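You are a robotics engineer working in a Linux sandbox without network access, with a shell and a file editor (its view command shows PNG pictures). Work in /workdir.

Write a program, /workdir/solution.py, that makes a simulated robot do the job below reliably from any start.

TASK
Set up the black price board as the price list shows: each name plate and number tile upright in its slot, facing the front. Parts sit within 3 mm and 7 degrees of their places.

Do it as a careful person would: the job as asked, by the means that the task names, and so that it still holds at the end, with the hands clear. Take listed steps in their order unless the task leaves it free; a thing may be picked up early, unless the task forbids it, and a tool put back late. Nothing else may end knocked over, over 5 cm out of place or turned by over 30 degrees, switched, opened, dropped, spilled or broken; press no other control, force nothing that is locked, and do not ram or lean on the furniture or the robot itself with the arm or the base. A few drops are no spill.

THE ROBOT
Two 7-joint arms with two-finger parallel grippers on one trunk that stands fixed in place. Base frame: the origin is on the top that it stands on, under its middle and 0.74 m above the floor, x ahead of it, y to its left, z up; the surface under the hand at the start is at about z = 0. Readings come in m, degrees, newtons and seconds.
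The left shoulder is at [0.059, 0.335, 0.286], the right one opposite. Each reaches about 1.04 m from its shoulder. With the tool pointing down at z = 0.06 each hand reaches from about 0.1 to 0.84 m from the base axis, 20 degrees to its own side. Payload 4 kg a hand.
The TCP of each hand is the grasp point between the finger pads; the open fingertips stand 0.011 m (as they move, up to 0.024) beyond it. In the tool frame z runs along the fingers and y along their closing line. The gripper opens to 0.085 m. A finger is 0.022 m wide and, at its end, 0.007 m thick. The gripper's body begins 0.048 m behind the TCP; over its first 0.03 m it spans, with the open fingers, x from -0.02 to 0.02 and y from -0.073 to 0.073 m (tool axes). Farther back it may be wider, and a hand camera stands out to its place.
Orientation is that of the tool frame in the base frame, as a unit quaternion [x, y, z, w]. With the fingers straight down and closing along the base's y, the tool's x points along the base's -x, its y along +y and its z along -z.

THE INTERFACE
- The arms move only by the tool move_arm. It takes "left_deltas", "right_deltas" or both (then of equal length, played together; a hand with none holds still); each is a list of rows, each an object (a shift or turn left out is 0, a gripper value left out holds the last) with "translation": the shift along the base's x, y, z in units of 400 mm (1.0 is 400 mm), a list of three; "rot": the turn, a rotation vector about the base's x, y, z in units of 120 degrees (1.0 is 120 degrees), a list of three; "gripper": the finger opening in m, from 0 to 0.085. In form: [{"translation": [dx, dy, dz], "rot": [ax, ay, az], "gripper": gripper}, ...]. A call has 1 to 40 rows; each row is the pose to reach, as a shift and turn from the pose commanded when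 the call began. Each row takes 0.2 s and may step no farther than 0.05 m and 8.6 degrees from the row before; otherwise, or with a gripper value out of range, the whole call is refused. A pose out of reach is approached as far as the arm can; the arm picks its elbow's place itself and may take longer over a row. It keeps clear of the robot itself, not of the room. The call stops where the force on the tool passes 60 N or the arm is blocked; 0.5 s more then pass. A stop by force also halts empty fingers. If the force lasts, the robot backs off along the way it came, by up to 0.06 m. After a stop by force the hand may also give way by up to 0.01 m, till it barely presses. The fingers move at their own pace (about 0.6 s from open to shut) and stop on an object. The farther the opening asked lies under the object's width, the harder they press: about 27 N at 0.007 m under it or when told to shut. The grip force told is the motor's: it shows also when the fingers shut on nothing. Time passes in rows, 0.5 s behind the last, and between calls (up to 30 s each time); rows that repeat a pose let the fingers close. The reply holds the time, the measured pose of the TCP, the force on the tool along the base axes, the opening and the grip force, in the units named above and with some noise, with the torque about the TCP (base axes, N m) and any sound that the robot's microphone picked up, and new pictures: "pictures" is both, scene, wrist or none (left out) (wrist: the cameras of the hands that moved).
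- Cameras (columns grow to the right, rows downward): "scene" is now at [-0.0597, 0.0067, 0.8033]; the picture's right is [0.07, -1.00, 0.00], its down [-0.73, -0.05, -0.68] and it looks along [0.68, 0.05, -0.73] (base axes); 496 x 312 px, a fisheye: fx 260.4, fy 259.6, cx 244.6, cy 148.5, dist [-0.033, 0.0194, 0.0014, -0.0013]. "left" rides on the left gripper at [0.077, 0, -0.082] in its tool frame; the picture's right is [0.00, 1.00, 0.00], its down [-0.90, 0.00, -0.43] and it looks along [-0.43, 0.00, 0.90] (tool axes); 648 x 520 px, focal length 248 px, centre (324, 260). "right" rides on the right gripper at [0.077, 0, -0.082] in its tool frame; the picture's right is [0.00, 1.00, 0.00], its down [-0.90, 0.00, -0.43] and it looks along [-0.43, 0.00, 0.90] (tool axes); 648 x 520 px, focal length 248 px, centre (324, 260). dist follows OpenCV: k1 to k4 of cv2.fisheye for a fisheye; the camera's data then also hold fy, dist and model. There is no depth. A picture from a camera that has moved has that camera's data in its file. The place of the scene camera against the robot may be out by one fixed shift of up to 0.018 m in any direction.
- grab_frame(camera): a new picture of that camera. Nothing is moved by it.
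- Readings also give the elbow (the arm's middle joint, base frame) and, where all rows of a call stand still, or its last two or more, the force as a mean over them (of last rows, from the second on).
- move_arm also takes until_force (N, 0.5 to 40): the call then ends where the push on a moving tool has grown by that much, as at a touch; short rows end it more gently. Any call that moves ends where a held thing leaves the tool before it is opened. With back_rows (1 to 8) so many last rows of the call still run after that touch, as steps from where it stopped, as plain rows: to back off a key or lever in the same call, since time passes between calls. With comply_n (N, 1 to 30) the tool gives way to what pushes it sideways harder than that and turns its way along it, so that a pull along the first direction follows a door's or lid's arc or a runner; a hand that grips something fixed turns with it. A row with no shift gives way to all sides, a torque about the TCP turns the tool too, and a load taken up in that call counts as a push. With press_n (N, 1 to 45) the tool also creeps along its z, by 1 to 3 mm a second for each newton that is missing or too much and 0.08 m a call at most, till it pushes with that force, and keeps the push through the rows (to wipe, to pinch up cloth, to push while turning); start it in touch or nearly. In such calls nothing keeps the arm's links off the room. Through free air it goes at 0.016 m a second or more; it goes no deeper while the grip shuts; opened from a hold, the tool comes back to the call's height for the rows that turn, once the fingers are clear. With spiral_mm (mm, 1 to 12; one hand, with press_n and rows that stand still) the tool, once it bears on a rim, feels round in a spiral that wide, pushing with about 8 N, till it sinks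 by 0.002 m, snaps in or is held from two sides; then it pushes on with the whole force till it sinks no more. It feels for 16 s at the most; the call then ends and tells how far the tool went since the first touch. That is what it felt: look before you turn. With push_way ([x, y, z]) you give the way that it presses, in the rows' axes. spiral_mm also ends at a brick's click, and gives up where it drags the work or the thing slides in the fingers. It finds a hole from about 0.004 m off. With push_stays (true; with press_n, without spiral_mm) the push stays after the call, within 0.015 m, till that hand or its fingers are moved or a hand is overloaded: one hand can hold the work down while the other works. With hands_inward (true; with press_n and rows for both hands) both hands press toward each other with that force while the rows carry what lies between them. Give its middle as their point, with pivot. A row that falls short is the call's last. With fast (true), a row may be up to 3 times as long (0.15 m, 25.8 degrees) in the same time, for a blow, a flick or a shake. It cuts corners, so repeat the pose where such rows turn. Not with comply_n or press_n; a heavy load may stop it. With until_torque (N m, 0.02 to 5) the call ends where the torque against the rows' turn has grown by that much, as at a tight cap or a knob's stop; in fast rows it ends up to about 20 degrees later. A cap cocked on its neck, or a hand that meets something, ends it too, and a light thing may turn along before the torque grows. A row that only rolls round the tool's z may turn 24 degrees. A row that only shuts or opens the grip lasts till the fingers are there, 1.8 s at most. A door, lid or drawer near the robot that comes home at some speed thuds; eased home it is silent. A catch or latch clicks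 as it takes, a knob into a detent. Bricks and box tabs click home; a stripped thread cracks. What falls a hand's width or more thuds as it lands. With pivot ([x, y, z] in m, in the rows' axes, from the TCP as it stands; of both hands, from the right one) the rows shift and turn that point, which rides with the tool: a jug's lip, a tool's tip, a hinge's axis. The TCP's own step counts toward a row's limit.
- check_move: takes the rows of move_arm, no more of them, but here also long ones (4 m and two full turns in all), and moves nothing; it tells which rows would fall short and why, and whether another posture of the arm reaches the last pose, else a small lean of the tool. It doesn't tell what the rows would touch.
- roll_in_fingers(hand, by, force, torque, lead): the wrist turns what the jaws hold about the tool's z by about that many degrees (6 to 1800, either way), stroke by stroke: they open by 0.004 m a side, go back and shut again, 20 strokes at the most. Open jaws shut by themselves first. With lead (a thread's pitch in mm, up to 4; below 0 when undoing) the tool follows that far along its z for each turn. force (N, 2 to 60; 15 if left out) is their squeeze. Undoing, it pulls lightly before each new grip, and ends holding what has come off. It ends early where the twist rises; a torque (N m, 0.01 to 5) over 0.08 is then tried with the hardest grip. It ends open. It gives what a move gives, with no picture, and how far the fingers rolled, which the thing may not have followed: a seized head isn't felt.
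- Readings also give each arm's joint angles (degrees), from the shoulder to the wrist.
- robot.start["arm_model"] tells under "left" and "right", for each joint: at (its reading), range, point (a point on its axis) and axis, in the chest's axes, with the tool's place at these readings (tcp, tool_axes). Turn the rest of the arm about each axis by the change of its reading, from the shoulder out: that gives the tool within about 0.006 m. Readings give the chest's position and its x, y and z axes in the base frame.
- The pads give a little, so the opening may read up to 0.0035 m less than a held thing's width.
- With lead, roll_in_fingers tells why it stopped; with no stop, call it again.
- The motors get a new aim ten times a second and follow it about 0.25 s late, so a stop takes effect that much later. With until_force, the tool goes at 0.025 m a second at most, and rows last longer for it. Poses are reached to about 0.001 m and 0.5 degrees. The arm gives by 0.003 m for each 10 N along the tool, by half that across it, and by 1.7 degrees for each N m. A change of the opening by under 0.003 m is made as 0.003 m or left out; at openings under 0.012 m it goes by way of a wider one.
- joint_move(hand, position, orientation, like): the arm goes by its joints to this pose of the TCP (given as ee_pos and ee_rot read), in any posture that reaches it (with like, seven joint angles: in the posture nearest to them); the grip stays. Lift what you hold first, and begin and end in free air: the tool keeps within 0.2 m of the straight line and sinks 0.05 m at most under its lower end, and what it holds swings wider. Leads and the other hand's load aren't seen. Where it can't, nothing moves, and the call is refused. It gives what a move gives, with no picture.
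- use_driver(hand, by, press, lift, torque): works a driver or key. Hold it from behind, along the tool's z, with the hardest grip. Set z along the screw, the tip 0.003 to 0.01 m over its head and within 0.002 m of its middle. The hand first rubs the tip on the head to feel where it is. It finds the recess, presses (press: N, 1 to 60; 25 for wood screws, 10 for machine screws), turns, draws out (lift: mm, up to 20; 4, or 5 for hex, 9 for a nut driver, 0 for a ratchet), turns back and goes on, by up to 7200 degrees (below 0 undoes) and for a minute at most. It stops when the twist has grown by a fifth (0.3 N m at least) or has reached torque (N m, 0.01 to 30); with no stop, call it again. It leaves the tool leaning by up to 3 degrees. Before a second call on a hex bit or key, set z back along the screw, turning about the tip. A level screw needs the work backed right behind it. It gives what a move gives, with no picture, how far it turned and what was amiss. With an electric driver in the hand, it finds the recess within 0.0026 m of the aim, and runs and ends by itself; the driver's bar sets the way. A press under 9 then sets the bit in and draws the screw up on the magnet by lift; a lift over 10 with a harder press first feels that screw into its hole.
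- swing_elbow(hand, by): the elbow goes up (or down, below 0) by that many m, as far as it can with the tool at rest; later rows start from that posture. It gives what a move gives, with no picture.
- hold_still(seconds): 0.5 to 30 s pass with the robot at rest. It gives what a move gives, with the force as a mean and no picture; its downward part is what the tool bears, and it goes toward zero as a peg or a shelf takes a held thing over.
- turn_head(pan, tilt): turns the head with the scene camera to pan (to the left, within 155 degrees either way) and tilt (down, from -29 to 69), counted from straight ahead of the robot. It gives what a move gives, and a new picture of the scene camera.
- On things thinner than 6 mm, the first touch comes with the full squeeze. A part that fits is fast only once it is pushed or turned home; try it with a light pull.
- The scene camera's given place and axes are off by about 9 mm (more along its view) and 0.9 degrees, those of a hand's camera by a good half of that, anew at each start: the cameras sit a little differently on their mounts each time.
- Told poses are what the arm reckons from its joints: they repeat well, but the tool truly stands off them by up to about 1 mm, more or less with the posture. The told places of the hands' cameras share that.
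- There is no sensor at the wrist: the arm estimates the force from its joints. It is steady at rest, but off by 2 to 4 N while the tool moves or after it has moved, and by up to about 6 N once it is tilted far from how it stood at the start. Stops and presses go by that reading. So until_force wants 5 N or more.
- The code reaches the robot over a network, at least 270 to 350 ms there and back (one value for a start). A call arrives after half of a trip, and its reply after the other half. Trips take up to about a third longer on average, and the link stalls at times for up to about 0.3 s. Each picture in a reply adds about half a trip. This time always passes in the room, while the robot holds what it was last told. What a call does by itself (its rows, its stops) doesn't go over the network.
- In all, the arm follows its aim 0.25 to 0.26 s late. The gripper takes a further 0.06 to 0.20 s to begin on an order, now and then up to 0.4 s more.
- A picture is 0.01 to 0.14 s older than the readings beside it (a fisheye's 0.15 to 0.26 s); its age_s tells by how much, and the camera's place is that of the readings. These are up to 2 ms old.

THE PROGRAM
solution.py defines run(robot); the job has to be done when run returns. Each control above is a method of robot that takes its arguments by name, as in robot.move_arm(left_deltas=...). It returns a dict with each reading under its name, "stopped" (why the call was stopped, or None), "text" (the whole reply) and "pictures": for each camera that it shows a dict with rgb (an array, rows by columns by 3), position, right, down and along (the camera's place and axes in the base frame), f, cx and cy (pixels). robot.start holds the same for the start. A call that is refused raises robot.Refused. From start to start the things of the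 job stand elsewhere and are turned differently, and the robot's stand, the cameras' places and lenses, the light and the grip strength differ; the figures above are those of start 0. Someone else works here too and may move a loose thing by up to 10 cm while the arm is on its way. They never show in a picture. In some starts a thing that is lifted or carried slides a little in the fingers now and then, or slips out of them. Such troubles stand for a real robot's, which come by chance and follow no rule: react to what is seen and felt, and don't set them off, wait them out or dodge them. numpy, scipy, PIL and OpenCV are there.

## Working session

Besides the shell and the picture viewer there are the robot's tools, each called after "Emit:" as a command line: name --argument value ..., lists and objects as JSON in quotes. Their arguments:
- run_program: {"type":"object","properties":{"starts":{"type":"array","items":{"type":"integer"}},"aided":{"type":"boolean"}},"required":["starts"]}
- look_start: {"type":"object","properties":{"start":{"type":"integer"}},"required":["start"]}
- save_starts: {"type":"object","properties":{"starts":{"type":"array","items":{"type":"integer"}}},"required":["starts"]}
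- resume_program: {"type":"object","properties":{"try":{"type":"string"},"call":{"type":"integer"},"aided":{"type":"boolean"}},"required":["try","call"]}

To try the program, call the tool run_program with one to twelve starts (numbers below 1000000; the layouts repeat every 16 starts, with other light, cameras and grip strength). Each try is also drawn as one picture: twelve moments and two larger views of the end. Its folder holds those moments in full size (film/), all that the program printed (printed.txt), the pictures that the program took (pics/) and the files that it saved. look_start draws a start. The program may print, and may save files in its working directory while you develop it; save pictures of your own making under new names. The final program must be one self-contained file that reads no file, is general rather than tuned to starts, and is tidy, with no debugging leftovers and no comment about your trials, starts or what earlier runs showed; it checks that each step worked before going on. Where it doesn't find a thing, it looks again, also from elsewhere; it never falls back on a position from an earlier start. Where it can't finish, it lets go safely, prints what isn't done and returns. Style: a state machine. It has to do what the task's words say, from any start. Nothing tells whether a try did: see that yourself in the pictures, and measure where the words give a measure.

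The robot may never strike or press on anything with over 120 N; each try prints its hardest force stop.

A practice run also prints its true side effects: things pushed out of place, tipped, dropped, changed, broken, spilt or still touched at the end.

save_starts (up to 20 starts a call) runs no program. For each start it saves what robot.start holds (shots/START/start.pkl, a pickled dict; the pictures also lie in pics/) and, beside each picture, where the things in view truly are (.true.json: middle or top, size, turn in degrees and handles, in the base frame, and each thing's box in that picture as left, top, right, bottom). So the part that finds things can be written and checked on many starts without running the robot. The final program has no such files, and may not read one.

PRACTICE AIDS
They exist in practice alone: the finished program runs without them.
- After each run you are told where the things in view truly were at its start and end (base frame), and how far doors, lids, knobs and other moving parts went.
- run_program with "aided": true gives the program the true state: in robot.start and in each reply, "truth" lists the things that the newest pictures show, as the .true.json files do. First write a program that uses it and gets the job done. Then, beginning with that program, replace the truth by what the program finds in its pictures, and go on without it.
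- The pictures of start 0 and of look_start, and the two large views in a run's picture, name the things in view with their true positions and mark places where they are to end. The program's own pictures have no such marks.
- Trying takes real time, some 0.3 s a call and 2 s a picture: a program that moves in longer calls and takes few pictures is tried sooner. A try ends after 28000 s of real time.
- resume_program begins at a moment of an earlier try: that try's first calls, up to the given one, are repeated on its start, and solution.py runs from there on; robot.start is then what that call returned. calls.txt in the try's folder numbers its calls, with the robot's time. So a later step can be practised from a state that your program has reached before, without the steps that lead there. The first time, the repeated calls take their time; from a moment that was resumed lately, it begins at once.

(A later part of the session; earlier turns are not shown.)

```bash
cd /workdir/dev; cat p1_vision.py
```

```text
"""Set up the price board as the price list shows.

Everything is found with the hand cameras, by fitting box models to the edges
in a picture. A state machine (class Job) reads the list and the racks and then
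carries one part after the other from its rack to its slot on the board.

Lengths are in m and angles in degrees; poses are 4 x 4 matrices. In the frame
of a stand or part, x runs to the right as seen from its front, y to its back
and z up.
"""
import itertools
from collections import Counter
from contextlib import suppress
from dataclasses import dataclass
from enum import Enum, auto
from functools import lru_cache

import cv2
import numpy as np
from numpy.linalg import inv, norm
from scipy.ndimage import gaussian_filter, gaussian_filter1d, map_coordinates
from scipy.optimize import least_squares, linear_sum_assignment
from scipy.spatial.transform import Rotation


class Trouble(Exception):
    """A step did not work."""


class NoWay(Trouble):
    """An arm cannot get to a pose."""


# ---------------------------------------------------------------- poses

def frame(shift=(0, 0, 0), turn=(0, 0, 0)):
    """Pose, or stack of poses, from a shift and a rotation vector."""
    axes = Rotation.from_rotvec(np.array(turn, float), degrees=True).as_matrix()
    pose = np.zeros(np.broadcast_shapes(np.shape(shift), np.shape(turn))[:-1] + (4, 4))
    pose[..., :3, :3], pose[..., :3, 3], pose[..., 3, 3] = axes, shift, 1
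    return pose


def offset(six):
    return frame(six[..., :3], six[..., 3:])


def shift_and_turn(pose):
    return np.r_[pose[:3, 3], Rotation.from_matrix(pose[:3, :3]).as_rotvec(degrees=True)]


def apply(pose, points):
    return np.asarray(points) @ np.swapaxes(pose[..., :3, :3], -1, -2) + (
        pose[..., None, :3, 3] if pose.ndim > 2 else pose[:3, 3])


def yaw_of(pose):
    return np.degrees(np.arctan2(pose[1, 0], pose[0, 0]))


def level(pose):
    """The nearest pose that stands upright on the table."""
    return frame((*pose[:2, 3], 0), (0, 0, yaw_of(pose)))


def raised(pose, by):
    return frame((0, 0, by)) @ pose


def gap(pose, other):
    """Distance and angle between two poses."""
    six = shift_and_turn(inv(pose) @ other)
    return np.array([norm(six[:3]), norm(six[3:])])


def unit(vectors):
    return vectors / np.maximum(norm(vectors, axis=-1, keepdims=True), 1e-12)


def wrap(angle):
    return (angle + 180) % 360 - 180


def ramp(value, low, high):
    return np.clip((value - low) / (high - low), 0, 1)


def grid(*axes):
    return np.array(list(itertools.product(*axes)), float)


# ---------------------------------------------------------------- solids
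# A solid is a pose and, in its frame, boxes as (low corner, high corner).

def box(size):
    return np.array([np.outer((-0.5, 0.5), size)])


def slab(height):
    """A solid that fills everything below this height."""
    return np.eye(4), np.array([((-2, -2, -1), (2, 2, height))])


def box_points(low, high, pitch):
    """Points on the faces of a box."""
    points = grid(*(np.linspace(a, b, 2 + int((b - a) / pitch)) for a, b in zip(low, high)))
    return points[np.any((points == low) | (points == high), axis=1)]


def clearance(points, solids):
    """Least distance of points from solids; below 0 inside one."""
    least = np.inf
    for pose, boxes in solids:
        local = apply(inv(pose), points)
        for low, high in boxes:
            beyond = np.maximum(low - local, local - high)
            distance = norm(np.maximum(beyond, 0), axis=-1) + np.minimum(beyond.max(-1), 0)
            least = np.minimum(least, distance.min(-1))
    return least


def first_hit(origins, rays, solids):
    """After how many of their lengths rays meet a solid."""
    nearest = np.inf
    for pose, boxes in solids:
        starts = np.moveaxis(apply(inv(pose), origins), -1, 0).astype(np.float32)
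        paces = np.moveaxis(1 / (rays @ pose[:3, :3] + 1e-9), -1, 0).astype(np.float32)
        for corners in boxes.astype(np.float32):
            cuts = [((low - start) * pace, (high - start) * pace)
                    for low, high, start, pace in zip(*corners, starts, paces)]
            enter, leave = np.max([np.minimum(*cut) for cut in cuts], 0), np.min([np.maximum(*cut) for cut in cuts], 0)
            nearest = np.where((0 < enter) & (enter < leave), np.minimum(nearest, enter), nearest)
    return nearest


# ---------------------------------------------------------------- pictures

UP = np.array([0, 0, 1.0])
DOWN = frame(turn=(0, 180, 0))  # a tool that points down
MOUNT = frame((0.077, 0, -0.082), (0, -25.5, 0)) @ frame(turn=(0, 0, 90))
FINGERS = np.array([(268, 258), (380, 258), (404, 300), (455, 312), (648, 470),
                    (648, 520), (0, 520), (0, 470), (193, 312), (244, 300)])


class View:
    """A hand camera's picture, with the poses of the camera and the tool."""

    def __init__(self, picture, tool, mount):
        self.rgb = picture["rgb"].astype(np.float32)
        self.f = picture["f"]
        self.centre = np.array([picture["cx"], picture["cy"]]) - 0.5
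        self.tool, self.camera = tool, tool @ mount
        self.free = np.zeros(self.rgb.shape[:2], np.uint8)
        self.free[4:-4, 4:-4] = 1
        cv2.fillPoly(self.free, [FINGERS], 0)
        self.depth = np.full(self.free.shape, np.inf, np.float32)
        self.directions = self.edge_directions()
        self.signs = None  # where the picture shows a part that is being sought

    def project(self, pose, points):
        local = apply(inv(self.camera) @ pose, points)
        return self.centre + self.f * local[..., :2] / np.maximum(local[..., 2:], 1e-3)

    def mask(self, pose, size):
        """Leave out of all fits what a box of this size covers."""
        corners = self.project(pose, grid(*np.outer(size, (-0.5, 0.5))))
        cv2.fillConvexPoly(self.free, cv2.convexHull(corners.round().astype(np.int32)), 0)

    def depth_of(self, solids):
        """For each pixel, how far along the camera's axis it meets one of these solids."""
        rows, columns = np.indices(self.free.shape, np.float32)
        rays = np.dstack([columns - self.centre[0], rows - self.centre[1], np.full_like(rows, self.f)]) / self.f
        return first_hit(self.camera[:3, 3], rays @ self.camera[:3, :3].T, solids)

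    def shows(self, pose, points):
        """Which points are in the picture, and hidden by nothing that is known."""
        pixels, depth = self.project(pose, points), apply(inv(self.camera) @ pose, points)[..., 2]
        return (self.nearest(self.free, pixels) > 0) & (depth < self.nearest(self.depth, pixels) + 0.003)

    def nearest(self, image, pixels):
        """Values of an image at these pixels; those of its rim outside it."""
        rows, columns = self.free.shape
        at = (pixels + 0.5).astype(int)
        return image[at[..., 1].clip(0, rows - 1), at[..., 0].clip(0, columns - 1)]

    def colours(self, pixels):
        return np.stack([map_coordinates(self.rgb[..., c], [pixels[..., 1], pixels[..., 0]],
                                         order=1, mode="nearest") for c in range(3)], -1)

    def edge_directions(self):
        """Normals of colour steps and of bright lines, as vectors of twice their angle."""
        smooth = cv2.GaussianBlur(self.rgb, (0, 0), 0.8)
        dx, dy = (cv2.Sobel(smooth, -1, *order, scale=1 / 8) for order in ((1, 0), (0, 1)))
        steps = np.dstack([(dx * dx - dy * dy).mean(2), (2 * dx * dy).mean(2)])
        steps /= (dx * dx + dy * dy).mean(2)[..., None] + 16
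        xx, xy, yy = (cv2.Sobel(smooth.mean(2), -1, *order, scale=1 / 4)
                      for order in ((2, 0), (1, 1), (0, 2)))
        lines = np.dstack([yy - xx, -2 * xy]) * (xx + yy < 0)[..., None]
        lines /= norm(lines, axis=2, keepdims=True) + 8
        return [cv2.GaussianBlur(image, (0, 0), 1.0) for image in (steps, 1.5 * lines)]

    def table_colour(self):
        pixels = self.project(np.eye(4), grid(np.arange(0.05, 0.6, 0.01), np.arange(-0.6, 0.6, 0.01), [0]))
        colours = self.nearest(self.rgb, pixels[self.nearest(self.free, pixels) > 0])
        plain = colours[np.ptp(colours, axis=1) < 0.2 * colours.max(1)]
        return np.median(plain, axis=0) if len(plain) else np.full(3, 128.0)

    def materials(self):
        """For each material a map, from 0 to 1, of where the picture shows it."""
        rgb = cv2.GaussianBlur(self.rgb, (0, 0), 0.8) / self.table_colour()
        red, green, blue = np.moveaxis(rgb, 2, 0)
        light = rgb.max(2)
        chroma = np.ptp(rgb, axis=2) / (light + 0.15)
        coloured = ramp(chroma, 0.14, 0.24)
        warm = ramp((green - blue) / (np.abs(red - blue) + 0.02), 0.15, 0.3) * (red > green)
        vivid = np.maximum(ramp(chroma, 0.52, 0.62), ramp(chroma, 0.25, 0.35) * (1 - warm))
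        white = ramp(light, 1.1, 1.25) * (1 - coloured)
        wood = coloured * warm
        return {"black": ramp(-light, -0.72, -0.6) * (1 - ramp(chroma, 0.25, 0.35)),
                "white": white, "vivid": vivid, "paper": ramp(light, 0.7, 0.9) * (1 - coloured),
                "tile rack": np.maximum(wood, 0.5 * white), "plate rack": np.maximum(wood, 0.7 * vivid)}


# ---------------------------------------------------------------- model fitting

STEP, LINE, LINE_END = range(3)


class Model:
    """A rigid thing: boxes that hide what is behind them, marks to fit, and
    patches of known material for finding it from afar."""

    def __init__(self):
        self.boxes, self.marks, self.blind_sides, self.patches, self.rim = [], [], [], [], []

    def add_box(self, middle, size):
        self.boxes.append((np.subtract(middle, np.divide(size, 2)), np.add(middle, np.divide(size, 2))))

    def add_mark(self, place, direction, kind=STEP, blind_side=(0, 0, 0)):
        """A point on an edge or line; it does not show to a camera on its blind side."""
        self.marks.append((*place, *direction, kind))
        self.blind_sides.append(blind_side)

    def add_edge(self, start, end, pitch=0.008, **traits):
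        span = np.subtract(end, start)
        count = max(3, round(norm(span) / pitch))
        for share in (np.arange(count) + 1) / (count + 1):
            self.add_mark(start + share * span, unit(span), **traits)

    def add_outline(self, corners, pitch=0.008):
        for start, end in zip(corners, np.roll(corners, 1, axis=0)):
            self.add_edge(start, end, pitch=pitch)

    def visible_marks(self, view, pose, masked):
        """The marks that the thing does not hide itself and, if masked, that nothing else is known to hide."""
        marks = np.array(self.marks)
        rays = apply(inv(pose), view.camera[:3, 3]) - marks[:, :3]
        rays[rays == 0] = 1e-9
        shown = (rays * self.blind_sides).sum(1) <= 0
        for low, high in self.boxes:
            cuts = (np.array([low + 1e-4, high - 1e-4])[:, None] - marks[:, :3]) / rays
            shown &= cuts.max(0).min(1) < np.maximum(cuts.min(0).max(1), 0)
        if masked:
            shown &= view.shows(pose, marks[:, :3])
        return marks[shown]


def rectangle(middle, size):
    """Corners of a level rectangle."""
    return middle + np.array([(-1, -1, 0), (1, -1, 0), (1, 1, 0), (-1, 1, 0)]) * (size[0] / 2, size[1] / 2, 0)


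def mark_normals(view, pose, marks):
    """Where the marks fall in the picture, and the directions across them."""
    pixels = view.project(pose, marks[:, :3])
    along = unit(view.project(pose, marks[:, :3] + 1e-3 * marks[:, 3:6]) - pixels)
    return pixels, np.where(marks[:, 6:] == LINE_END, along, along[:, ::-1] * (-1, 1))


def crosswise(marks):
    """Which marks fix a thing's place along its x."""
    return (np.abs(marks[:, 3]) < 0.5) | (marks[:, 6] == LINE_END)


def sweep(view, model, pose, offsets, masked=True):
    """Of these offsets from a pose, the one whose marks lie best on the picture's edges."""
    marks = model.visible_marks(view, pose, masked)
    x, y = mark_normals(view, pose, marks)[1].T
    doubled = np.stack([x * x - y * y, 2 * x * y], 1) * np.where(crosswise(marks), 3, 1)[:, None]
    poses = pose @ offset(offsets)

    def agreement(kind, image, beyond=0.0):
        some = marks[:, 6] == kind
        pixels = view.project(poses, marks[some, :3] + beyond * marks[some, 3:6])
        return np.einsum("pmk,mk->p", view.nearest(view.directions[image], pixels), doubled[some])

    score = (agreement(STEP, STEP) + agreement(LINE, LINE)
             + (agreement(LINE_END, LINE, 0.002) - agreement(LINE_END, LINE, -0.002)) / 6
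             - 1e-3 * norm(offsets / np.maximum(np.abs(offsets).max(0), 1e-9), axis=1))
    return poses[score.argmax()]


def trace(view, pose, marks, reach):
    """The picture's edges within reach (pixels) of the marks: places, normals, which were found."""
    pixels, normals = mark_normals(view, pose, marks)
    across = np.arange(-reach - 3, reach + 3.1, 0.25)
    sideways = normals[:, ::-1] * (-1, 1) * np.where(marks[:, 6:] == LINE_END, 0.4, 1)
    profiles = np.mean([view.colours((pixels + side * sideways)[:, None] + normals[:, None] * across[:, None])
                        for side in (-1, 0, 1)], axis=0)
    steps = norm(gaussian_filter1d(profiles, 3, axis=1, order=1), axis=2) * 4 / np.sqrt(3)
    lines = gaussian_filter1d(profiles.mean(2), 4.5, axis=1, order=2) * -16
    response = np.where(marks[:, 6:] == LINE, lines, steps)
    before, middle, after = response[:, :-2], response[:, 1:-1], response[:, 2:]
    across = across[1:-1]
    peak = (middle > before) & (middle >= after) & (middle > 2.5) & (np.abs(across) <= reach)
    merit = peak * np.sqrt(np.abs(middle)) * np.exp(-(across / reach) ** 2)
    best = np.arange(len(marks)), merit.argmax(1)
    bend = np.minimum((before - 2 * middle + after)[best], -1e-6)
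    found = across[best[1]] + (0.125 * (before - after)[best] / bend).clip(-0.2, 0.2)
    return pixels + normals * found[:, None], normals, peak[best]


@dataclass
class Fit:
    pose: np.ndarray
    marks: np.ndarray
    matched: np.ndarray

    @property
    def share(self):
        return self.matched.sum() / (len(self.marks) + 3)

    @property
    def quality(self):
        """Share of matched marks, among the lengthwise or the crosswise ones, whichever is less."""
        cross = crosswise(self.marks)
        return min(self.matched[some].sum() / (some.sum() + 3) for some in (cross, ~cross))


def fit(views, model, prior, spread, start=None, masked=True, reaches=(4, 2.5, 1.5)):
    """Fit a model's marks to pictures. Spread: how far the pose may be from the prior, by axis."""
    spread = np.array(spread, float)
    six = np.zeros(6) if start is None else shift_and_turn(inv(prior) @ start) / spread
    probes = np.vstack([np.zeros(6), 1e-3 * np.eye(6)])
    for reach in reaches:
        pose = prior @ offset(six * spread)
        marks = [model.visible_marks(view, pose, masked) for view in views]
        traces = [trace(view, pose, some, reach) for view, some in zip(views, marks)]
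        found = np.hstack([hits for _, _, hits in traces])
        for tolerance in (reach / 2, reach / 3, reach / 4, reach / 4):
            poses = prior @ offset((six + probes) * spread)
            misses = np.hstack([((view.project(poses, some[:, :3]) - places) * normals).sum(2)
                                for view, some, (places, normals, _) in zip(views, marks, traces)])
            slopes = (misses[1:] - misses[0]) / 1e-3
            weighted = slopes * found / (1 + (misses[0] / tolerance) ** 2) / 0.4 ** 2
            six -= np.linalg.solve(weighted @ slopes.T + np.eye(6), weighted @ misses[0] + six)
    return Fit(prior @ offset(six * spread), np.vstack(marks), found & (np.abs(misses[0]) < 0.8))


def best_fit(fits):
    return max(fits, key=lambda found: found.matched.sum() * found.quality, default=None)


def track(view, model, pose, calibrated):
    """Fit a thing that stands on the table near this pose."""
    sight = apply(inv(pose), view.camera[:3, 3]) - (0, 0, 0.06)
    pixel = norm(sight) / view.f
    shifts = 2 * pixel * np.arange(-6, 7)
    turns = np.degrees(2 * pixel / 0.12) * np.arange(-4, 5)
    offsets = grid(shifts, shifts, [0] if calibrated else 0.007 * np.arange(-3, 4), [0], [0], turns)
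    offsets[:, :3] = offsets[:, :3] * (1, 1, 0) + offsets[:, 2:3] * unit(sight)
    height, tilt = (0.0015, 0.2) if calibrated else (0.012, 0.8)
    return best_fit(fit([view], model, level(start), (0.02, 0.02, height, tilt, tilt, 5), start)
                    for start in (pose, sweep(view, model, pose, offsets)))


def search(view, model, calibrated):
    """The best fit of a thing that may stand anywhere on the table."""
    maps = view.materials()
    maps = {name: np.where(view.free, image, 0.3) for name, image in maps.items()}
    material, points = model.patches[0]
    spots = grid(np.arange(0.05, 0.7, 0.01), np.arange(-0.7, 0.7, 0.01), [0])
    pixels = view.project(np.eye(4), spots + (0, 0, points[:, 2].mean()))
    spots = spots[view.nearest(cv2.blur(maps[material], (21, 21)) * view.free, pixels) > 0.35]
    guesses = []
    for yaw in range(0, 360, 6):
        poses = frame(spots, (0, 0, yaw))
        score = sum(view.nearest(maps[name], view.project(poses, points)).mean(1)
                    for name, points in model.patches)
        if model.rim:
            rim = [view.nearest(maps[material], view.project(poses, points)) for points in model.rim]
            score -= np.min(rim, axis=0).mean(1)
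        guesses += [(score[k], yaw, spots[k]) for k in np.argsort(-score)[:40]]
    tried = []
    for _, yaw, spot in sorted(guesses, key=lambda guess: -guess[0]):
        if len(tried) < 8 and all(abs(wrap(yaw - y)) > 10 or norm(spot - s) > 0.025 for y, s in tried):
            tried.append((yaw, spot))
    return best_fit(track(view, model, frame(spot, (0, 0, yaw)), calibrated) for yaw, spot in tried)


def camera_mount(sightings):
    """A camera's pose in the tool frame, from (view, board's pose) pairs."""
    corners = grid((-0.12, 0.12), (-0.06, 0.06), (0.02, 0.09))
    seen = [apply(inv(view.camera) @ pose, corners) for view, pose in sightings]
    guess = level(sightings[-1][1])

    def misfit(values):
        board = apply(guess @ offset(values[6:]), corners)
        misses = [apply(view.tool @ MOUNT @ offset(values[:6]), local) - board
                  for (view, _), local in zip(sightings, seen)]
        spread = (0.006, 0.006, 0.009, 0.7, 0.7, 0.7, 1, 1, 0.0005, 0.1, 0.1, 10)
        return np.r_[np.ravel(misses) / 0.001, values / spread]

    return MOUNT @ offset(least_squares(misfit, np.zeros(12), x_scale="jac").x[:6])


# ---------------------------------------------------------------- the things of the job

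TILE, PLATE, THICK, TALL = 0.04, 0.12, 0.008, 0.06
FLOOR, DEPTH, PLAY = 0.01, 0.014, 0.0008


@dataclass(eq=False)
class Slot:
    stand: "Stand"
    row: int
    x: float
    width: float
    filled: bool

    @property
    def seat(self):
        """Pose of the middle of a seated part, in the stand's frame."""
        y, top = self.stand.step(self.row)
        return frame((self.x, y, top - DEPTH + TALL / 2))

    @property
    def pose(self):
        return self.stand.pose @ self.seat

    @property
    def column(self):
        return [slot for slot in self.stand.slots if slot.row == self.row].index(self)

    @property
    def name(self):
        return f"{f'digit {self.column}' if self.column else 'name plate'} of step {self.row + 1} from below"


class Stand:
    """A flight of steps with slots in them: the board or a rack."""

    def __init__(self, name, material, width, rows, run, rise, slots, filled):
        self.name, self.material, self.width = name, material, width
        self.rows, self.run, self.rise = rows, run, rise
        self.slots = [Slot(self, row, x, size, filled) for row in range(rows) for x, size in slots]
        self.pose = None

    def step(self, row):
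        return (row - (self.rows - 1) / 2) * self.run, FLOOR + DEPTH + row * self.rise

    def model(self):
        model, tops, rim = Model(), [], []
        for row in range(self.rows):
            y, top = self.step(row)
            model.add_box((0, y, top / 2), (self.width, self.run, top))
            corners = rectangle((0, y, top), (self.width, self.run))
            model.add_edge(*corners[:2], 0.014)
            if row == self.rows - 1:
                model.add_edge(*corners[2:], 0.014)
            for end, outward in ((corners[[0, 3]], -1), (corners[[1, 2]], 1)):
                model.add_edge(*end, blind_side=(outward * (self.material == "black"), 0, 0))
                model.add_edge(*end * (1, 1, 0))
            tops += list(grid(np.linspace(-0.44, 0.44, 8) * self.width, (y - 0.017, y + 0.017), [top]))
            rim += list(grid((-self.width / 2 - 0.015, self.width / 2 + 0.015), (y - 0.015, y + 0.015), [top]))
        for row, side in ((0, -1), (self.rows - 1, 1)):
            y, top = self.step(row)
            rim += list(grid(np.linspace(-0.4, 0.4, 6) * self.width, [y + side * (self.run / 2 + 0.015)], [top]))
        model.patches.append((self.material, np.array(tops)))
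        model.rim = [np.array(rim), np.array(rim) * (1, 1, 0)]
        for slot in self.slots:
            if slot.filled:
                model.add_box(slot.seat[:3, 3], (slot.width, THICK, TALL))
        self.add_details(model)
        return model

    def solid(self):
        return self.pose, np.array(self.model().boxes)

    def add_details(self, model):
        raise NotImplementedError


class Rack(Stand):
    def add_details(self, model):
        tops = []
        for slot in self.slots:
            if slot.filled:
                top = slot.seat[:3, 3] + (0, 0, TALL / 2)
                model.add_outline(rectangle(top, (slot.width, THICK)))
                tops += [top + (share * slot.width, 0, 0) for share in (-0.3, 0, 0.3)]
            else:
                model.add_outline(rectangle((slot.x, *self.step(slot.row)), (slot.width + 2 * PLAY, THICK + 2 * PLAY)))
        if tops:
            model.patches.append(("white" if self.slots[0].width == TILE else "vivid", np.array(tops)))


class Board(Stand):
    TABS = ((-0.022, 0.026, 0.04), (0.048, 0.01, 0.012), (0.164, 0.026, 0.03))

    def __init__(self):
        super().__init__("price board", "black", 0.356, 3, 0.058, 0.03,
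                         [(-0.098, PLATE), (0.018, TILE), (0.078, TILE), (0.124, TILE)], False)

    def add_details(self, model):
        for row in range(self.rows):
            y, top = self.step(row)
            for x, width, height in self.TABS:
                model.add_box((x, y, top + height / 2), (width + 0.002, 0.008, height))
        for slot, side in itertools.product(self.slots, (-1, 1)):
            y, top = self.step(slot.row)
            ends = grid(slot.x + np.array([-1, 1]) * (slot.width / 2 + PLAY), [y + side * 0.00605], [top])
            model.add_edge(*ends, kind=LINE)
            for end, outward in 4 * list(zip(ends, (-1, 1))):
                model.add_mark(end, (outward, 0, 0), LINE_END)


class PriceList:
    """The leaning card: for each step, from the lowest up, a coloured label and three digits."""
    name = "price list"
    CARD = frame((0, -0.0965, 0), (60, 0, 0))
    ROWS, DIGITS = (0.1125, 0.173, 0.2335), (0.08, 0.117, 0.142)
    LABEL_X, LABEL = -0.045, (0.152, 0.048)

    def __init__(self):
        self.pose = None

    def solid(self, margin=0.003):
        """The card and its prop."""
        return self.pose @ self.CARD, np.array([((-0.21, 0, -0.17), (0.21, 0.31, 0))]) + [[-margin], [margin]]

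    def label_points(self, row):
        """Points on a label, around its lettering."""
        return apply(self.CARD, grid(self.LABEL_X + np.linspace(-0.065, 0.065, 8),
                                     self.ROWS[row] + np.array([-0.018, 0.018]), [0]))

    def model(self):
        model = Model()
        model.add_outline(apply(self.CARD, rectangle((0, 0.155, 0), (0.42, 0.304))), 0.02)
        for y in self.ROWS:
            model.add_outline(apply(self.CARD, rectangle((self.LABEL_X, y, 0), self.LABEL)))
        paper = np.r_[grid((-0.13, 0.038), self.ROWS, [0]), grid(np.linspace(-0.19, 0.19, 8), (0.02, 0.065), [0])]
        model.patches = [("vivid", np.vstack([self.label_points(row) for row in range(3)])),
                         ("paper", apply(self.CARD, paper))]
        return model


def part_size(width):
    return np.array([width, THICK, TALL])


def part_points(width, pitch):
    return box_points(-part_size(width) / 2, part_size(width) / 2, pitch)


@lru_cache
def part_model(width):
    """A tile or plate, with the chamfer round its foot."""
    model, rise, inset = Model(), 0.003, 0.002
    model.add_box((0, 0, rise / 2), (width, THICK, TALL - rise))
    model.add_box((0, 0, 0), part_size(width) - (2 * inset, 2 * inset, 0))
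    top, waist = (rectangle((0, 0, z), (width, THICK)) for z in (TALL / 2, rise - TALL / 2))
    for corners in (top, waist, rectangle((0, 0, -TALL / 2), part_size(width) - 2 * inset)):
        model.add_outline(corners, 0.005)
    for start, end in zip(top, waist):
        model.add_edge(start, end, pitch=0.006)
    return model


def held_part(view, guess, width):
    """Fit a part in the fingers of the camera's own hand, which sees it edge on; it may have slid down."""
    model, sideways, none = part_model(width), np.linspace(-0.003, 0.003, 25), [0]
    start = sweep(view, model, guess, grid(none, sideways, none, none, none, none), False)
    slides = grid(sideways[::2], none, np.arange(-0.02, 0.0041, 0.0005), none, range(-2, 3), none)
    return best_fit(fit([view], model, guess, (0.0007, 0.002, 0.006, 0.5, 0.3, 0.5), pose, False, (2.5, 2, 2))
                    for pose in (guess, sweep(view, model, start, slides, False)))


def shown_part(view, tool, grip, width):
    """Fit a part in the other hand; it may have shifted and turned between the finger pads."""
    model, guess, axes = part_model(width), tool @ inv(grip), grip[:3, :3]
    shifts = np.arange(-0.016, 0.0161, 0.001)
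    slides = grid(shifts, [0], shifts, [0], range(-18, 19, 2), [0])
    start = sweep(view, model, guess, (slides.reshape(-1, 2, 3) @ axes.T).reshape(-1, 6))
    closing = np.abs(axes[:, 1])
    spread = np.r_[0.005 - 0.004 * closing, 1 + 4 * closing]
    return best_fit(fit([view], model, pose, spread, reaches=(5, 3, 2, 1.5)) for pose in (guess, start))


def recheck(view, width, pose):
    """Fit a part whose pose is known closely."""
    return fit([view], part_model(width), pose, (0.0007, 0.0007, 0.0007, 0.5, 0.5, 0.5))


def stands_in(view, slot):
    """Whether a picture shows a part seated in this slot."""
    view.depth = view.depth_of([slot.stand.solid()])
    found = fit([view], part_model(slot.width), slot.pose, (0.0007, 0.001, 0.0007, 1, 0.5, 0.5))
    return found.share > 0.5 and np.all(gap(found.pose, slot.pose) < (0.003, 5))


# ---------------------------------------------------------------- reading

def glyph(view, pose, size):
    """The dark sign on a patch of this size about a pose's origin (x right, y up), scaled to a norm."""
    def patch(x, y):
        points = np.stack(np.broadcast_arrays(x[None, :], y[:, None], 0.0), -1)
        return view.colours(view.project(pose, points.reshape(-1, 3))).mean(1).reshape(len(y), len(x))

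    x, y = np.linspace(-0.5, 0.5, 36) * size[0], np.linspace(0.5, -0.5, 48) * size[1]
    grey = patch(x, y)
    dark, light = np.percentile(grey, (3, 85))
    ink = ((light - grey) / max(light - dark, 1)).clip(0, 1)
    count, pieces, stats, middles = cv2.connectedComponentsWithStats((ink > 0.45).astype(np.uint8))
    if count < 2 or light - dark < 0.25 * light:
        return np.zeros(24 * 18)
    central = stats[1:, 4] / (1 + (norm(middles[1:] - (18, 24), axis=1) / 8) ** 2)
    ink *= cv2.dilate((pieces == 1 + central.argmax()).astype(np.uint8), np.ones((5, 5), np.uint8))
    moments = cv2.moments(ink)
    scale = np.sqrt(moments["mu02"] / moments["m00"]) / 5.5
    aspect = (x[1] - x[0]) / (y[0] - y[1])
    warp = np.array([[scale / aspect, 0, moments["m10"] / moments["m00"] - 8.5 * scale / aspect],
                     [0, scale, moments["m01"] / moments["m00"] - 11.5 * scale]])
    sign = cv2.warpAffine(ink, warp, (18, 24), flags=cv2.INTER_LINEAR | cv2.WARP_INVERSE_MAP)
    sign = cv2.GaussianBlur(sign, (0, 0), 0.7) - cv2.GaussianBlur(sign, (0, 0), 3)
    return unit((sign - sign.mean()).ravel())


def hue(view, pose, points):
    """The colour at these points as a unit vector, whatever its brightness and paleness."""
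    colour = np.median(view.colours(view.project(pose, points)), axis=0) / view.table_colour()
    return unit(colour - colour.mean())


def part_look(view, pose, width):
    """What tells a part at this pose from the others: a plate's colour or a tile's digit."""
    if width == PLATE:
        return hue(view, pose, grid(np.linspace(-0.05, 0.05, 15), [0], [TALL / 2]))
    return glyph(view, pose @ frame((0, -THICK / 2, 0.007), (90, 0, 0)), (0.032, 0.04))


def listed_look(view, pose, slot):
    """The same for what the price list at this pose shows for a slot of the board."""
    if slot.width == PLATE:
        return hue(view, pose, PriceList().label_points(slot.row))
    place = frame((PriceList.DIGITS[slot.column - 1], PriceList.ROWS[slot.row] + 0.001, 0))
    return glyph(view, pose @ PriceList.CARD @ place, (0.028, 0.042))


def new_things():
    return (Board(),
            Rack("number rack", "tile rack", 0.22, 3, 0.058, 0.03,
                 [(x, TILE) for x in (-0.081, -0.027, 0.027, 0.081)], True),
            Rack("plate rack", "plate rack", 0.15, 4, 0.052, 0.026, [(0, PLATE)], True),
            PriceList())
```

```bash
cd /workdir/dev; cat p1b_stray.py p2_arm.py p2b_grips.py
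```

```text
# ---------------------------------------------------------------- a part that has fallen

def part_signs(view, known, colour):
    """A map, from 0 to 1, of where a picture shows a plate of this hue, or else a tile; known solids left out."""
    rgb = cv2.GaussianBlur(view.rgb, (0, 0), 0.8) / view.table_colour()
    if colour is None:
        light = rgb.max(2)
        around = cv2.morphologyEx(light, cv2.MORPH_OPEN, np.ones((65, 65)))
        pale = ramp(-np.ptp(rgb, axis=2) / (light + 0.15), -0.24, -0.14)
        signs = pale * ramp(light, 1.03, 1.18) * ramp(light / (around + 0.01), 1.15, 1.3)
    else:
        signs = view.materials()["vivid"] * ramp(unit(rgb - rgb.mean(2, keepdims=True)) @ colour, 0.92, 0.96)
    explained = cv2.dilate(np.uint8(view.depth_of(known) < view.depth + 0.003), np.ones((5, 5)))
    signs = cv2.morphologyEx(signs * view.free * (1 - explained), cv2.MORPH_OPEN, np.ones((3, 3)))
    signs = cv2.morphologyEx(signs, cv2.MORPH_CLOSE, np.ones((13, 13)))
    return cv2.GaussianBlur(np.where(explained, 0.4, signs), (0, 0), 1.2)


def likely_spots(views, middle, reach):
    """Places within reach of a point at which two or more pictures show signs of the part, the best first."""
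    axes = (*(np.arange(at - reach, at + reach, 0.005) for at in middle[:2]), np.arange(0.006, 0.17, 0.005))
    points = np.stack(np.meshgrid(*axes, indexing="ij"), -1)
    votes = np.zeros(points.shape[:3])
    for view in views:
        votes += view.shows(np.eye(4), points) * (2 * view.nearest(view.signs, view.project(np.eye(4), points)) - 1)
    mass, spots = gaussian_filter(ramp(votes, 1, 2.5), (2, 2, 1.5)), []
    mass *= ramp(-norm(points[..., :2] - middle[:2], axis=-1), -reach, 0)
    while mass.max() > 0.002 and len(spots) < 3:
        spots.append(points[np.unravel_index(mass.argmax(), mass.shape)])
        mass[norm(points[..., :2] - spots[-1][:2], axis=-1) < 0.06] = 0
    return spots


@lru_cache
def part_faces(width):
    """Points on the faces of a part, and for each its outward normal times the area that it stands for."""
    size, counts, points, normals = part_size(width), (7 if width == PLATE else 4, 2, 5), [], []
    for axis, sign in itertools.product(np.eye(3), (-1, 1)):
        face = size * grid(*([sign / 2] if flat else (np.arange(count) + 0.5) / count - 0.5
                             for flat, count in zip(axis, counts)))
        points += list(face)
        normals += len(face) * [sign * axis * size.prod() / (size @ axis) / len(face)]
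    return np.array(points), np.array(normals)


def coverage(views, poses, width):
    """The pixels with signs that a part covers at these poses, less those without; a tile's sides may be dull."""
    points, normals = part_faces(width)
    places, outward = apply(poses, points), normals @ np.swapaxes(poses[:, :3, :3], 1, 2)
    lit = 1 if width == PLATE else ramp(unit(outward)[..., 2], 0.1, 0.7)
    total = -1e5 * np.maximum(-places[..., 2].min(1), 0)
    for view in views:
        rays = view.camera[:3, 3] - places
        area = np.maximum((rays * outward).sum(2), 0) / norm(rays, axis=2) ** 3 * view.f ** 2
        seen = view.nearest(view.signs, view.project(poses, points))
        total += (area * view.shows(poses, points) * ((0.3 + lit) * seen - 0.05 - 0.5 * lit)).sum(1)
    return total


def refit_part(views, width, pose):
    """Fits of a part near this pose, with either end as its foot."""
    return [fit(views, part_model(width), pose @ frame(turn=(0, roll, 0)), (0.005, 0.005, 0.005, 8, 8, 8),
                reaches=(6, 4, 3, 2, 1.5)) for roll in (0, 180)]


def find_part(views, width, spot):
    """The best fit of a part that stands, lies or leans near this spot; any face may be its front."""
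    random, fits = np.random.default_rng(0), []
    for rest, sway in (((0, 0, 0), 0), ((0, 90, 0), 0), ((90, 0, 0), 0),
                       ((30, 0, 0), 1), ((70, 0, 0), 1), ((69, 69, 69), 1)):
        poses = frame(spot, grid([0], [0], range(0, 360, 12))) @ frame(turn=rest)
        for shrink in 0.78 ** np.arange(13):
            poses = poses[random.integers(len(poses), size=500)]
            places, turns = poses[:, :3, 3], random.normal(0, min(10, 30 * shrink), (500, 3)) * (sway, sway, 1)
            poses = frame(random.normal(places, 0.018 * shrink), turns) @ frame(-places) @ poses
            poses = poses[np.argsort(-coverage(views, poses, width))[:25]]
        fits += refit_part(views, width, poses[0])
    for _ in range(16):
        fits = [max(fits, key=lambda found: found.matched.sum() * found.share)]
        fits += refit_part(views, width, fits[0].pose @ offset(random.normal(0, (0.007, 0.003, 0.007, 3, 3, 3))))
    return max(fits, key=lambda found: found.matched.sum() * found.share)


def printed_way(view, pose, width):
    """A part's pose, turned so that the face in view is its upright front; None if that face is plain.

    The print stands above the middle, so it leaves a wider border at the foot."""
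    if apply(inv(pose), view.camera[:3, 3])[1] > 0:
        pose = pose @ frame(turn=(0, 0, 180))
    points = grid(np.linspace(-0.36, 0.36, 30) * width, [-THICK / 2], np.linspace(-0.021, 0.021, 29))
    shown = view.shows(pose, points)
    if shown.mean() < 0.3:
        return None
    shade = np.log(view.colours(view.project(pose, points)).min(1) + 10)
    ground = np.percentile(shade[shown], 30 if width == PLATE else 70)
    ink = (shown & (np.abs(shade - ground) > 0.6)).reshape(30, 29)
    if ink.sum() < 0.06 * shown.sum():
        return None
    rows = np.minimum(ink.sum(0), 4) - 2 * shown.reshape(30, 29).mean(0)
    upright = rows[-8:].sum() - rows[:8].sum()
    return None if abs(upright) < 4 else pose @ frame(turn=(0, 180 * (upright < 0), 0))


# ---------------------------------------------------------------- arms

OPEN = 0.024
PASS, CARRY = 0.19, 0.23  # heights of the TCP at which an empty and a loaded hand clear the stands


def at_least(pose, height):
    return raised(pose, max(0, height - pose[2, 3]))


def backed(tool, distance):
    return tool @ frame((0, 0, -distance))


def course(start, goal, pace):
    """Tool poses, a row apart, on the straight way from start to goal."""
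    count = 1 + int(np.max(gap(start, goal) / (pace, 6)))
    return start @ offset(np.linspace(0, shift_and_turn(inv(start) @ goal), count + 1)[1:])


def fingertip(opening):
    """How far the fingertips stand beyond the TCP."""
    return np.sqrt(0.057 ** 2 - (opening / 2 - 0.0055) ** 2) - 0.033


@lru_cache
def hand_boxes(opening):
    """Fingers, body, wrist and camera as (low corner, high corner) in the tool frame."""
    tip, half = fingertip(opening), opening / 2
    body = min(half + 0.05, 0.073)
    boxes = [((-0.02, -body, -0.078), (0.02, body, -0.045)), ((-0.045, -0.055, -0.3), (0.045, 0.055, -0.078)),
             ((0.04, -0.025, -0.13), (0.1, 0.025, -0.075))]
    for wide, thick, start, end in ((0.011, 0.007, 0, 0.02), (0.013, 0.017, 0.02, 0.033), (0.018, 0.032, 0.033, 0.07)):
        boxes += [((-wide, y, tip - end), (wide, y + thick, tip - start)) for y in (half, -half - thick)]
    return np.array(boxes)


@lru_cache
def hand_points(opening, pitch):
    return np.vstack([box_points(low, high, pitch) for low, high in hand_boxes(opening)])


class Arm:
    UPPER_ARM, FOREARM, HAND = 0.4208, 0.3143, 0.3095
    MAST = (-0.07, 0)

    def __init__(self, robot, side, reading):
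        self.robot, self.side, self.reading = robot, side, reading
        self.sign = 1 if side == "left" else -1
        self.shoulder = np.add(robot.start["chest position"], robot.start["arm_model"][side]["point"][1])
        self.mount, self.calibrated = MOUNT, False
        self.view = View(robot.start["pictures"][side], self.pose, self.mount)
        self.verdicts = {}  # whether it reaches the poses that have been asked about
        self.dead_ends = []  # poses at which a straight move could not go on
        self.scatter = np.zeros(3)  # how far the tool is thought to stand off its commanded place
        self.opening = OPEN  # what the fingers were last opened to
        self.span, self.load = 0, np.zeros((0, 3))  # the width of what they hold, and points on it in the tool frame

    @property
    def pose(self):
        turn = Rotation.from_quat(self.reading[f"{self.side}_ee_rot"]).as_rotvec(degrees=True)
        return frame(self.reading[f"{self.side}_ee_pos"], turn)

    @property
    def width(self):
        return self.reading[f"{self.side}_width"]

    @property
    def holds(self):
        return self.span > 0 and abs(self.width - self.span) < 0.0045

    @property
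    def outline(self):
        return np.vstack([hand_points(round(self.width, 2), 0.06), self.load])

    def posture(self, tool):
        """The joint angles for this pose of the tool, with the elbow up."""
        x, y, z = wrist = apply(tool, (0, 0, -self.HAND)) - self.shoulder
        upper, lower = self.UPPER_ARM, self.FOREARM
        elbow = np.arccos(np.clip((wrist @ wrist - upper ** 2 - lower ** 2) / (2 * upper * lower), -1, 1))
        lean = np.arctan2(np.hypot(x, y), z) - np.arctan2(lower * np.sin(elbow), upper + lower * np.cos(elbow))
        bearing = np.arctan2(y, x)
        hand = Rotation.from_euler("ZY", (bearing, lean + elbow)).as_matrix().T @ tool[:3, :3]
        twist, bend = np.arctan2(hand[1, 2], hand[0, 2]), np.arccos(np.clip(hand[2, 2], -1, 1))
        roll = np.arctan2(-hand[2, 1], hand[2, 0])
        if abs(twist) > np.radians(100):
            twist, bend, roll = twist + np.pi, -bend, roll + np.pi
        return wrap(np.degrees((-self.sign * bearing, lean, 0, elbow, self.sign * twist, bend, self.sign * roll)))

    def tool_poses(self, postures):
        """The reverse of posture, for a stack of them."""
        bearing, lean, swivel, elbow, twist, bend, roll = np.array(postures).T[..., None]
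        about_y, about_z = np.array([0, 1, 0]), np.array([0, 0, self.sign])
        return (frame(self.shoulder, -bearing * about_z) @ frame(turn=lean * about_y) @ frame(turn=swivel * about_z)
                @ frame((0, 0, self.UPPER_ARM), elbow * about_y) @ frame((0, 0, self.FOREARM), twist * about_z)
                @ frame(turn=bend * about_y) @ frame((0, 0, self.HAND), (roll + 180) * about_z))

    def strain(self, tool):
        """0 for an easy pose, about 1 for one at a limit of the arm or next to the robot's body."""
        bearing, _, _, elbow, twist, bend, roll = np.abs(self.posture(tool))
        hand = apply(tool, [(0, 0, 0), MOUNT[:3, 3], (0, 0, -self.HAND / 2), (0, 0, -self.HAND)])
        mast, *bases = (norm(hand[:, :2] - post, axis=1).min()
                        for post in (self.MAST, self.shoulder[:2], self.shoulder[:2] * (1, -1)))
        excess = ((elbow - 127) / 17, (57 - elbow) / 40, (bearing - 100) / 50, (twist - 90) / 80,
                  (bend - 85) / 30, (20 - bend) / 20, (roll - 115) / 55,
                  (0.18 - mast) / 0.05, (0.14 - min(bases)) / 0.04)
        return np.sum(np.maximum(excess, 0) ** 2)

    def rows(self, poses):
        now = self.pose
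        return [{"translation": ((pose[:3, 3] - now[:3, 3] + self.scatter) / 0.4).tolist(),
                 "rot": (shift_and_turn(pose @ inv(now))[3:] / 120).tolist()} for pose in poses]

    def check(self, *poses):
        return self.robot.check_move(**{f"{self.side}_deltas": self.rows(poses)})["text"]

    def reaches(self, tool):
        """Whether the arm gets to a pose in some posture that keeps clear of the robot."""
        key = tool.tobytes()
        if key not in self.verdicts:
            text = self.check(tool)
            self.verdicts[key] = "fall short" not in text or "another posture" in text
        return self.verdicts[key]

    def routes(self, goal, solids):
        """Ways to a pose by the joints, straight or by one more pose: the best first, and only clear ones."""
        start, end = np.array(self.reading[f"{self.side}_joint angles"]), self.posture(goal)
        middle, chord = self.tool_poses([(start + end) / 2])[0], (self.pose + goal)[:3, 3] / 2
        vias = [raised(frame(inward * (chord - middle[:3, 3])) @ middle, up)
                for inward in (0, 0.5, 1) for up in (0, 0.05, 0.1, 0.17)]
        ends = apply(np.array([self.pose, goal]), self.outline)
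        margins = [min(0.015, *clearance(ends, [solid])) - 0.008 for solid in solids]
        choices = []
        for route in [[goal]] + [[via, goal] for via in vias]:
            postures = [start, *map(self.posture, route)]
            path = self.tool_poses(np.linspace(postures[:-1], postures[1:], 12 // len(route), axis=1).reshape(-1, 7))
            path[:, :3, 3] += np.linspace(self.pose[:3, 3] - path[0, :3, 3], 0, len(path))
            swept = apply(path, self.outline)
            if all(clearance(swept, [solid]).min() > margin for solid, margin in zip(solids, margins)):
                detour = norm(path[len(path) // 2 - 1:len(path) // 2 + 1, :3, 3].mean(0) - chord)
                choices.append((max(map(self.strain, path)) + 2 * detour + 0.15 * len(route), route))
        return [route for _, route in sorted(choices, key=lambda choice: choice[0])]

    def note(self, reading):
        """Keep the reading that a move has given, and see that the load is still there."""
        self.reading.update(reading)
        self.scatter = np.zeros(3)
        if self.span and not self.holds:
            raise Trouble("the part has slipped out of the fingers")

    def move(self, rows, **options):
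        self.note(self.robot.move_arm(**{f"{self.side}_deltas": rows}, **options))

    def swing(self, goal, solids):
        """Go to a pose by the joints, which keeps the elbow up."""
        for route in self.routes(goal, solids)[:5]:
            try:
                for pose in route:
                    self.note(self.robot.joint_move(
                        hand=self.side, position=pose[:3, 3].tolist(), like=self.posture(pose).tolist(),
                        orientation=Rotation.from_matrix(pose[:3, :3]).as_quat().tolist()))
                    if self.reading["stopped"]:
                        raise Trouble(f"the {self.side} hand was stopped on its way")
            except self.robot.Refused:
                continue
            self.expect(goal)
            return
        raise NoWay(f"the {self.side} hand finds no way to where it should go")

    def go_to(self, goal, pace=0.02, **options):
        """A short straight move. Tells whether it went all the way."""
        self.move(self.rows(course(self.pose, goal, max(pace, gap(self.pose, goal)[0] / 38))), **options)
        miss = self.pose[:3, 3] - goal[:3, 3]
        if "out of reach" in self.reading["text"] and norm(miss) > 0.004:
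            self.dead_ends.append(self.pose)
            return False
        self.scatter = 0.6 * miss * (norm(miss) < 0.002 and not self.reading["stopped"])
        return not self.reading["stopped"]

    def expect(self, goal, within=(0.005, 2)):
        if np.any(gap(self.pose, goal) > within):
            raise Trouble(f"the {self.side} hand did not get where it should")

    def feel_to(self, goal, pace=0.005, force=8):
        """A straight move that ends at a touch. Tells whether it went without one."""
        return self.go_to(goal, pace, until_force=force)

    def feel_round(self):
        """Press down lightly and circle till what the hand holds sinks."""
        self.move(3 * [{}], press_n=9, spiral_mm=3, push_way=[0, 0, -1])

    def open(self, opening=OPEN):
        self.opening, self.span, self.load = opening, 0, np.zeros((0, 3))
        if abs(self.width - opening) > 0.002:
            self.move([{"gripper": opening}, {}, {}])
        if self.width < opening - 0.005:
            raise Trouble(f"the {self.side} hand does not open")

    def shut_on(self, span, load):
        self.move([{"gripper": 0}] + 4 * [{}])
        self.span, self.load = span, load
        if not self.holds:
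            raise Trouble("the fingers have not got the part")

    def withdraw(self, distance):
        """Let go and draw the fingers back."""
        self.open(self.opening)
        self.feel_to(backed(self.pose, distance), force=12)

    def look(self):
        self.reading.update(self.robot.grab_frame(camera=self.side))
        self.view = View(self.reading["pictures"][self.side], self.pose, self.mount)
        return self.view


# ---------------------------------------------------------------- grips
# A grip is the tool's pose in the frame of the part that it holds.

def top_grip(side, lean):
    """A grip by the faces from the top, with the camera to the left (0) or right (180), leaning toward it."""
    height = TALL / 2 - 0.01 + 0.014 * np.sin(np.radians(lean)) ** 2
    return frame((0, 0, height), (0, 0, side)) @ frame(turn=(0, -lean, 0)) @ frame((0, 0, 0.012)) @ DOWN


TOP_GRIPS = [top_grip(side, lean) for side in (0, 180) for lean in range(-24, 49, 8)]


def by_the_top(grip, width):
    """Whether a part can be set into a slot with this grip, under the eye of the hand's camera."""
    x, _, z = apply(grip, (0, 0, 0.012))
    upright = abs(grip[1, 1]) > 0.98 and grip[2, 2] < -0.64 and grip[2, 0] < 0.44
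    return upright and abs(x) < width / 2 - 0.0105 and 0.014 < z < 0.035


def span_of(grip, width):
    return float(part_size(width)[np.abs(grip[:3, 1]).argmax()])


def squared(grip):
    """The grip once the shut fingers have lined the part up."""
    closing = grip[:3, 1]
    axis = np.round(closing)
    place = grip[:3, 3] * (1 - np.abs(axis))
    return frame(place, np.degrees(np.cross(closing, axis))) @ frame(-grip[:3, 3]) @ grip


@lru_cache
def all_grips(width):
    """Grips by the faces and by the edges as (cost, grip). A good one is firm and leaves room at the part's top."""
    size, grips = part_size(width), []
    angles = np.add.outer((0, 90, 180, 270), (-36, -24, -12, 0, 12, 24, 36, 45)).ravel()
    for closing, angle in itertools.product(np.eye(3)[size < 0.07], angles):
        halves = size * (1 - closing) / 2
        section = grid(*(np.arange(0.0005 - half, half, 0.001) if half else [0] for half in halves))
        pointing = apply(frame(turn=angle * closing), np.roll(closing, 1))
        across = np.cross(closing, pointing)
        for aside in np.arange(-6, 7) * (0.008 if width == PLATE else 0.004):
            depths = section[np.abs(section @ across - aside) < 0.011] @ pointing
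            for tip in depths.min(initial=1) + np.array([0.006, 0.009, 0.013, 0.017, 0.022]):
                contact = np.sum(depths < tip)  # in square millimetres
                if contact < 75 or len(depths) == 0:
                    continue
                grip = frame(aside * across + (tip - fingertip(size @ closing)) * pointing)
                grip[:3, :3] = np.c_[across, closing, pointing]
                cost = 60 / contact + 6 * abs(aside) + 0.3 * (width == TILE and closing[2])
                grips += [(cost, grip @ frame(turn=(0, 0, side))) for side in (0, 180)]
    return sorted(grips, key=lambda choice: choice[0])


def closing_in(span, opening):
    """Points that a hand sweeps as it comes up to a part and shuts on it, in the tool frame."""
    wide, shut = hand_points(round(opening, 3), 0.008), hand_points(span, 0.008)
    return np.vstack([shut, wide, wide - (0, 0, 0.015), wide - (0, 0, 0.03)])


class Relief:
    """The heights of solids around a place, for telling fast what is above them all."""
    PITCH, REACH = 0.0015, 0.3

    def __init__(self, solids, middle):
        self.corner = middle[:2] - self.REACH
        steps = np.arange(0, 2 * self.REACH, self.PITCH)
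        origins = np.stack(np.meshgrid(*np.add.outer(self.corner, steps), [1], indexing="ij"), -1)[:, :, 0]
        self.heights = cv2.dilate(1 - first_hit(origins, -UP, solids), np.ones((3, 3)))

    def headroom(self, points):
        """How far the lowest of some points, or of each stack of them, is above the solids."""
        cells = ((points[..., :2] - self.corner) / self.PITCH + 0.5).astype(int).clip(0, len(self.heights) - 1)
        return (points[..., 2] - self.heights[cells[..., 0], cells[..., 1]]).min(-1)
```

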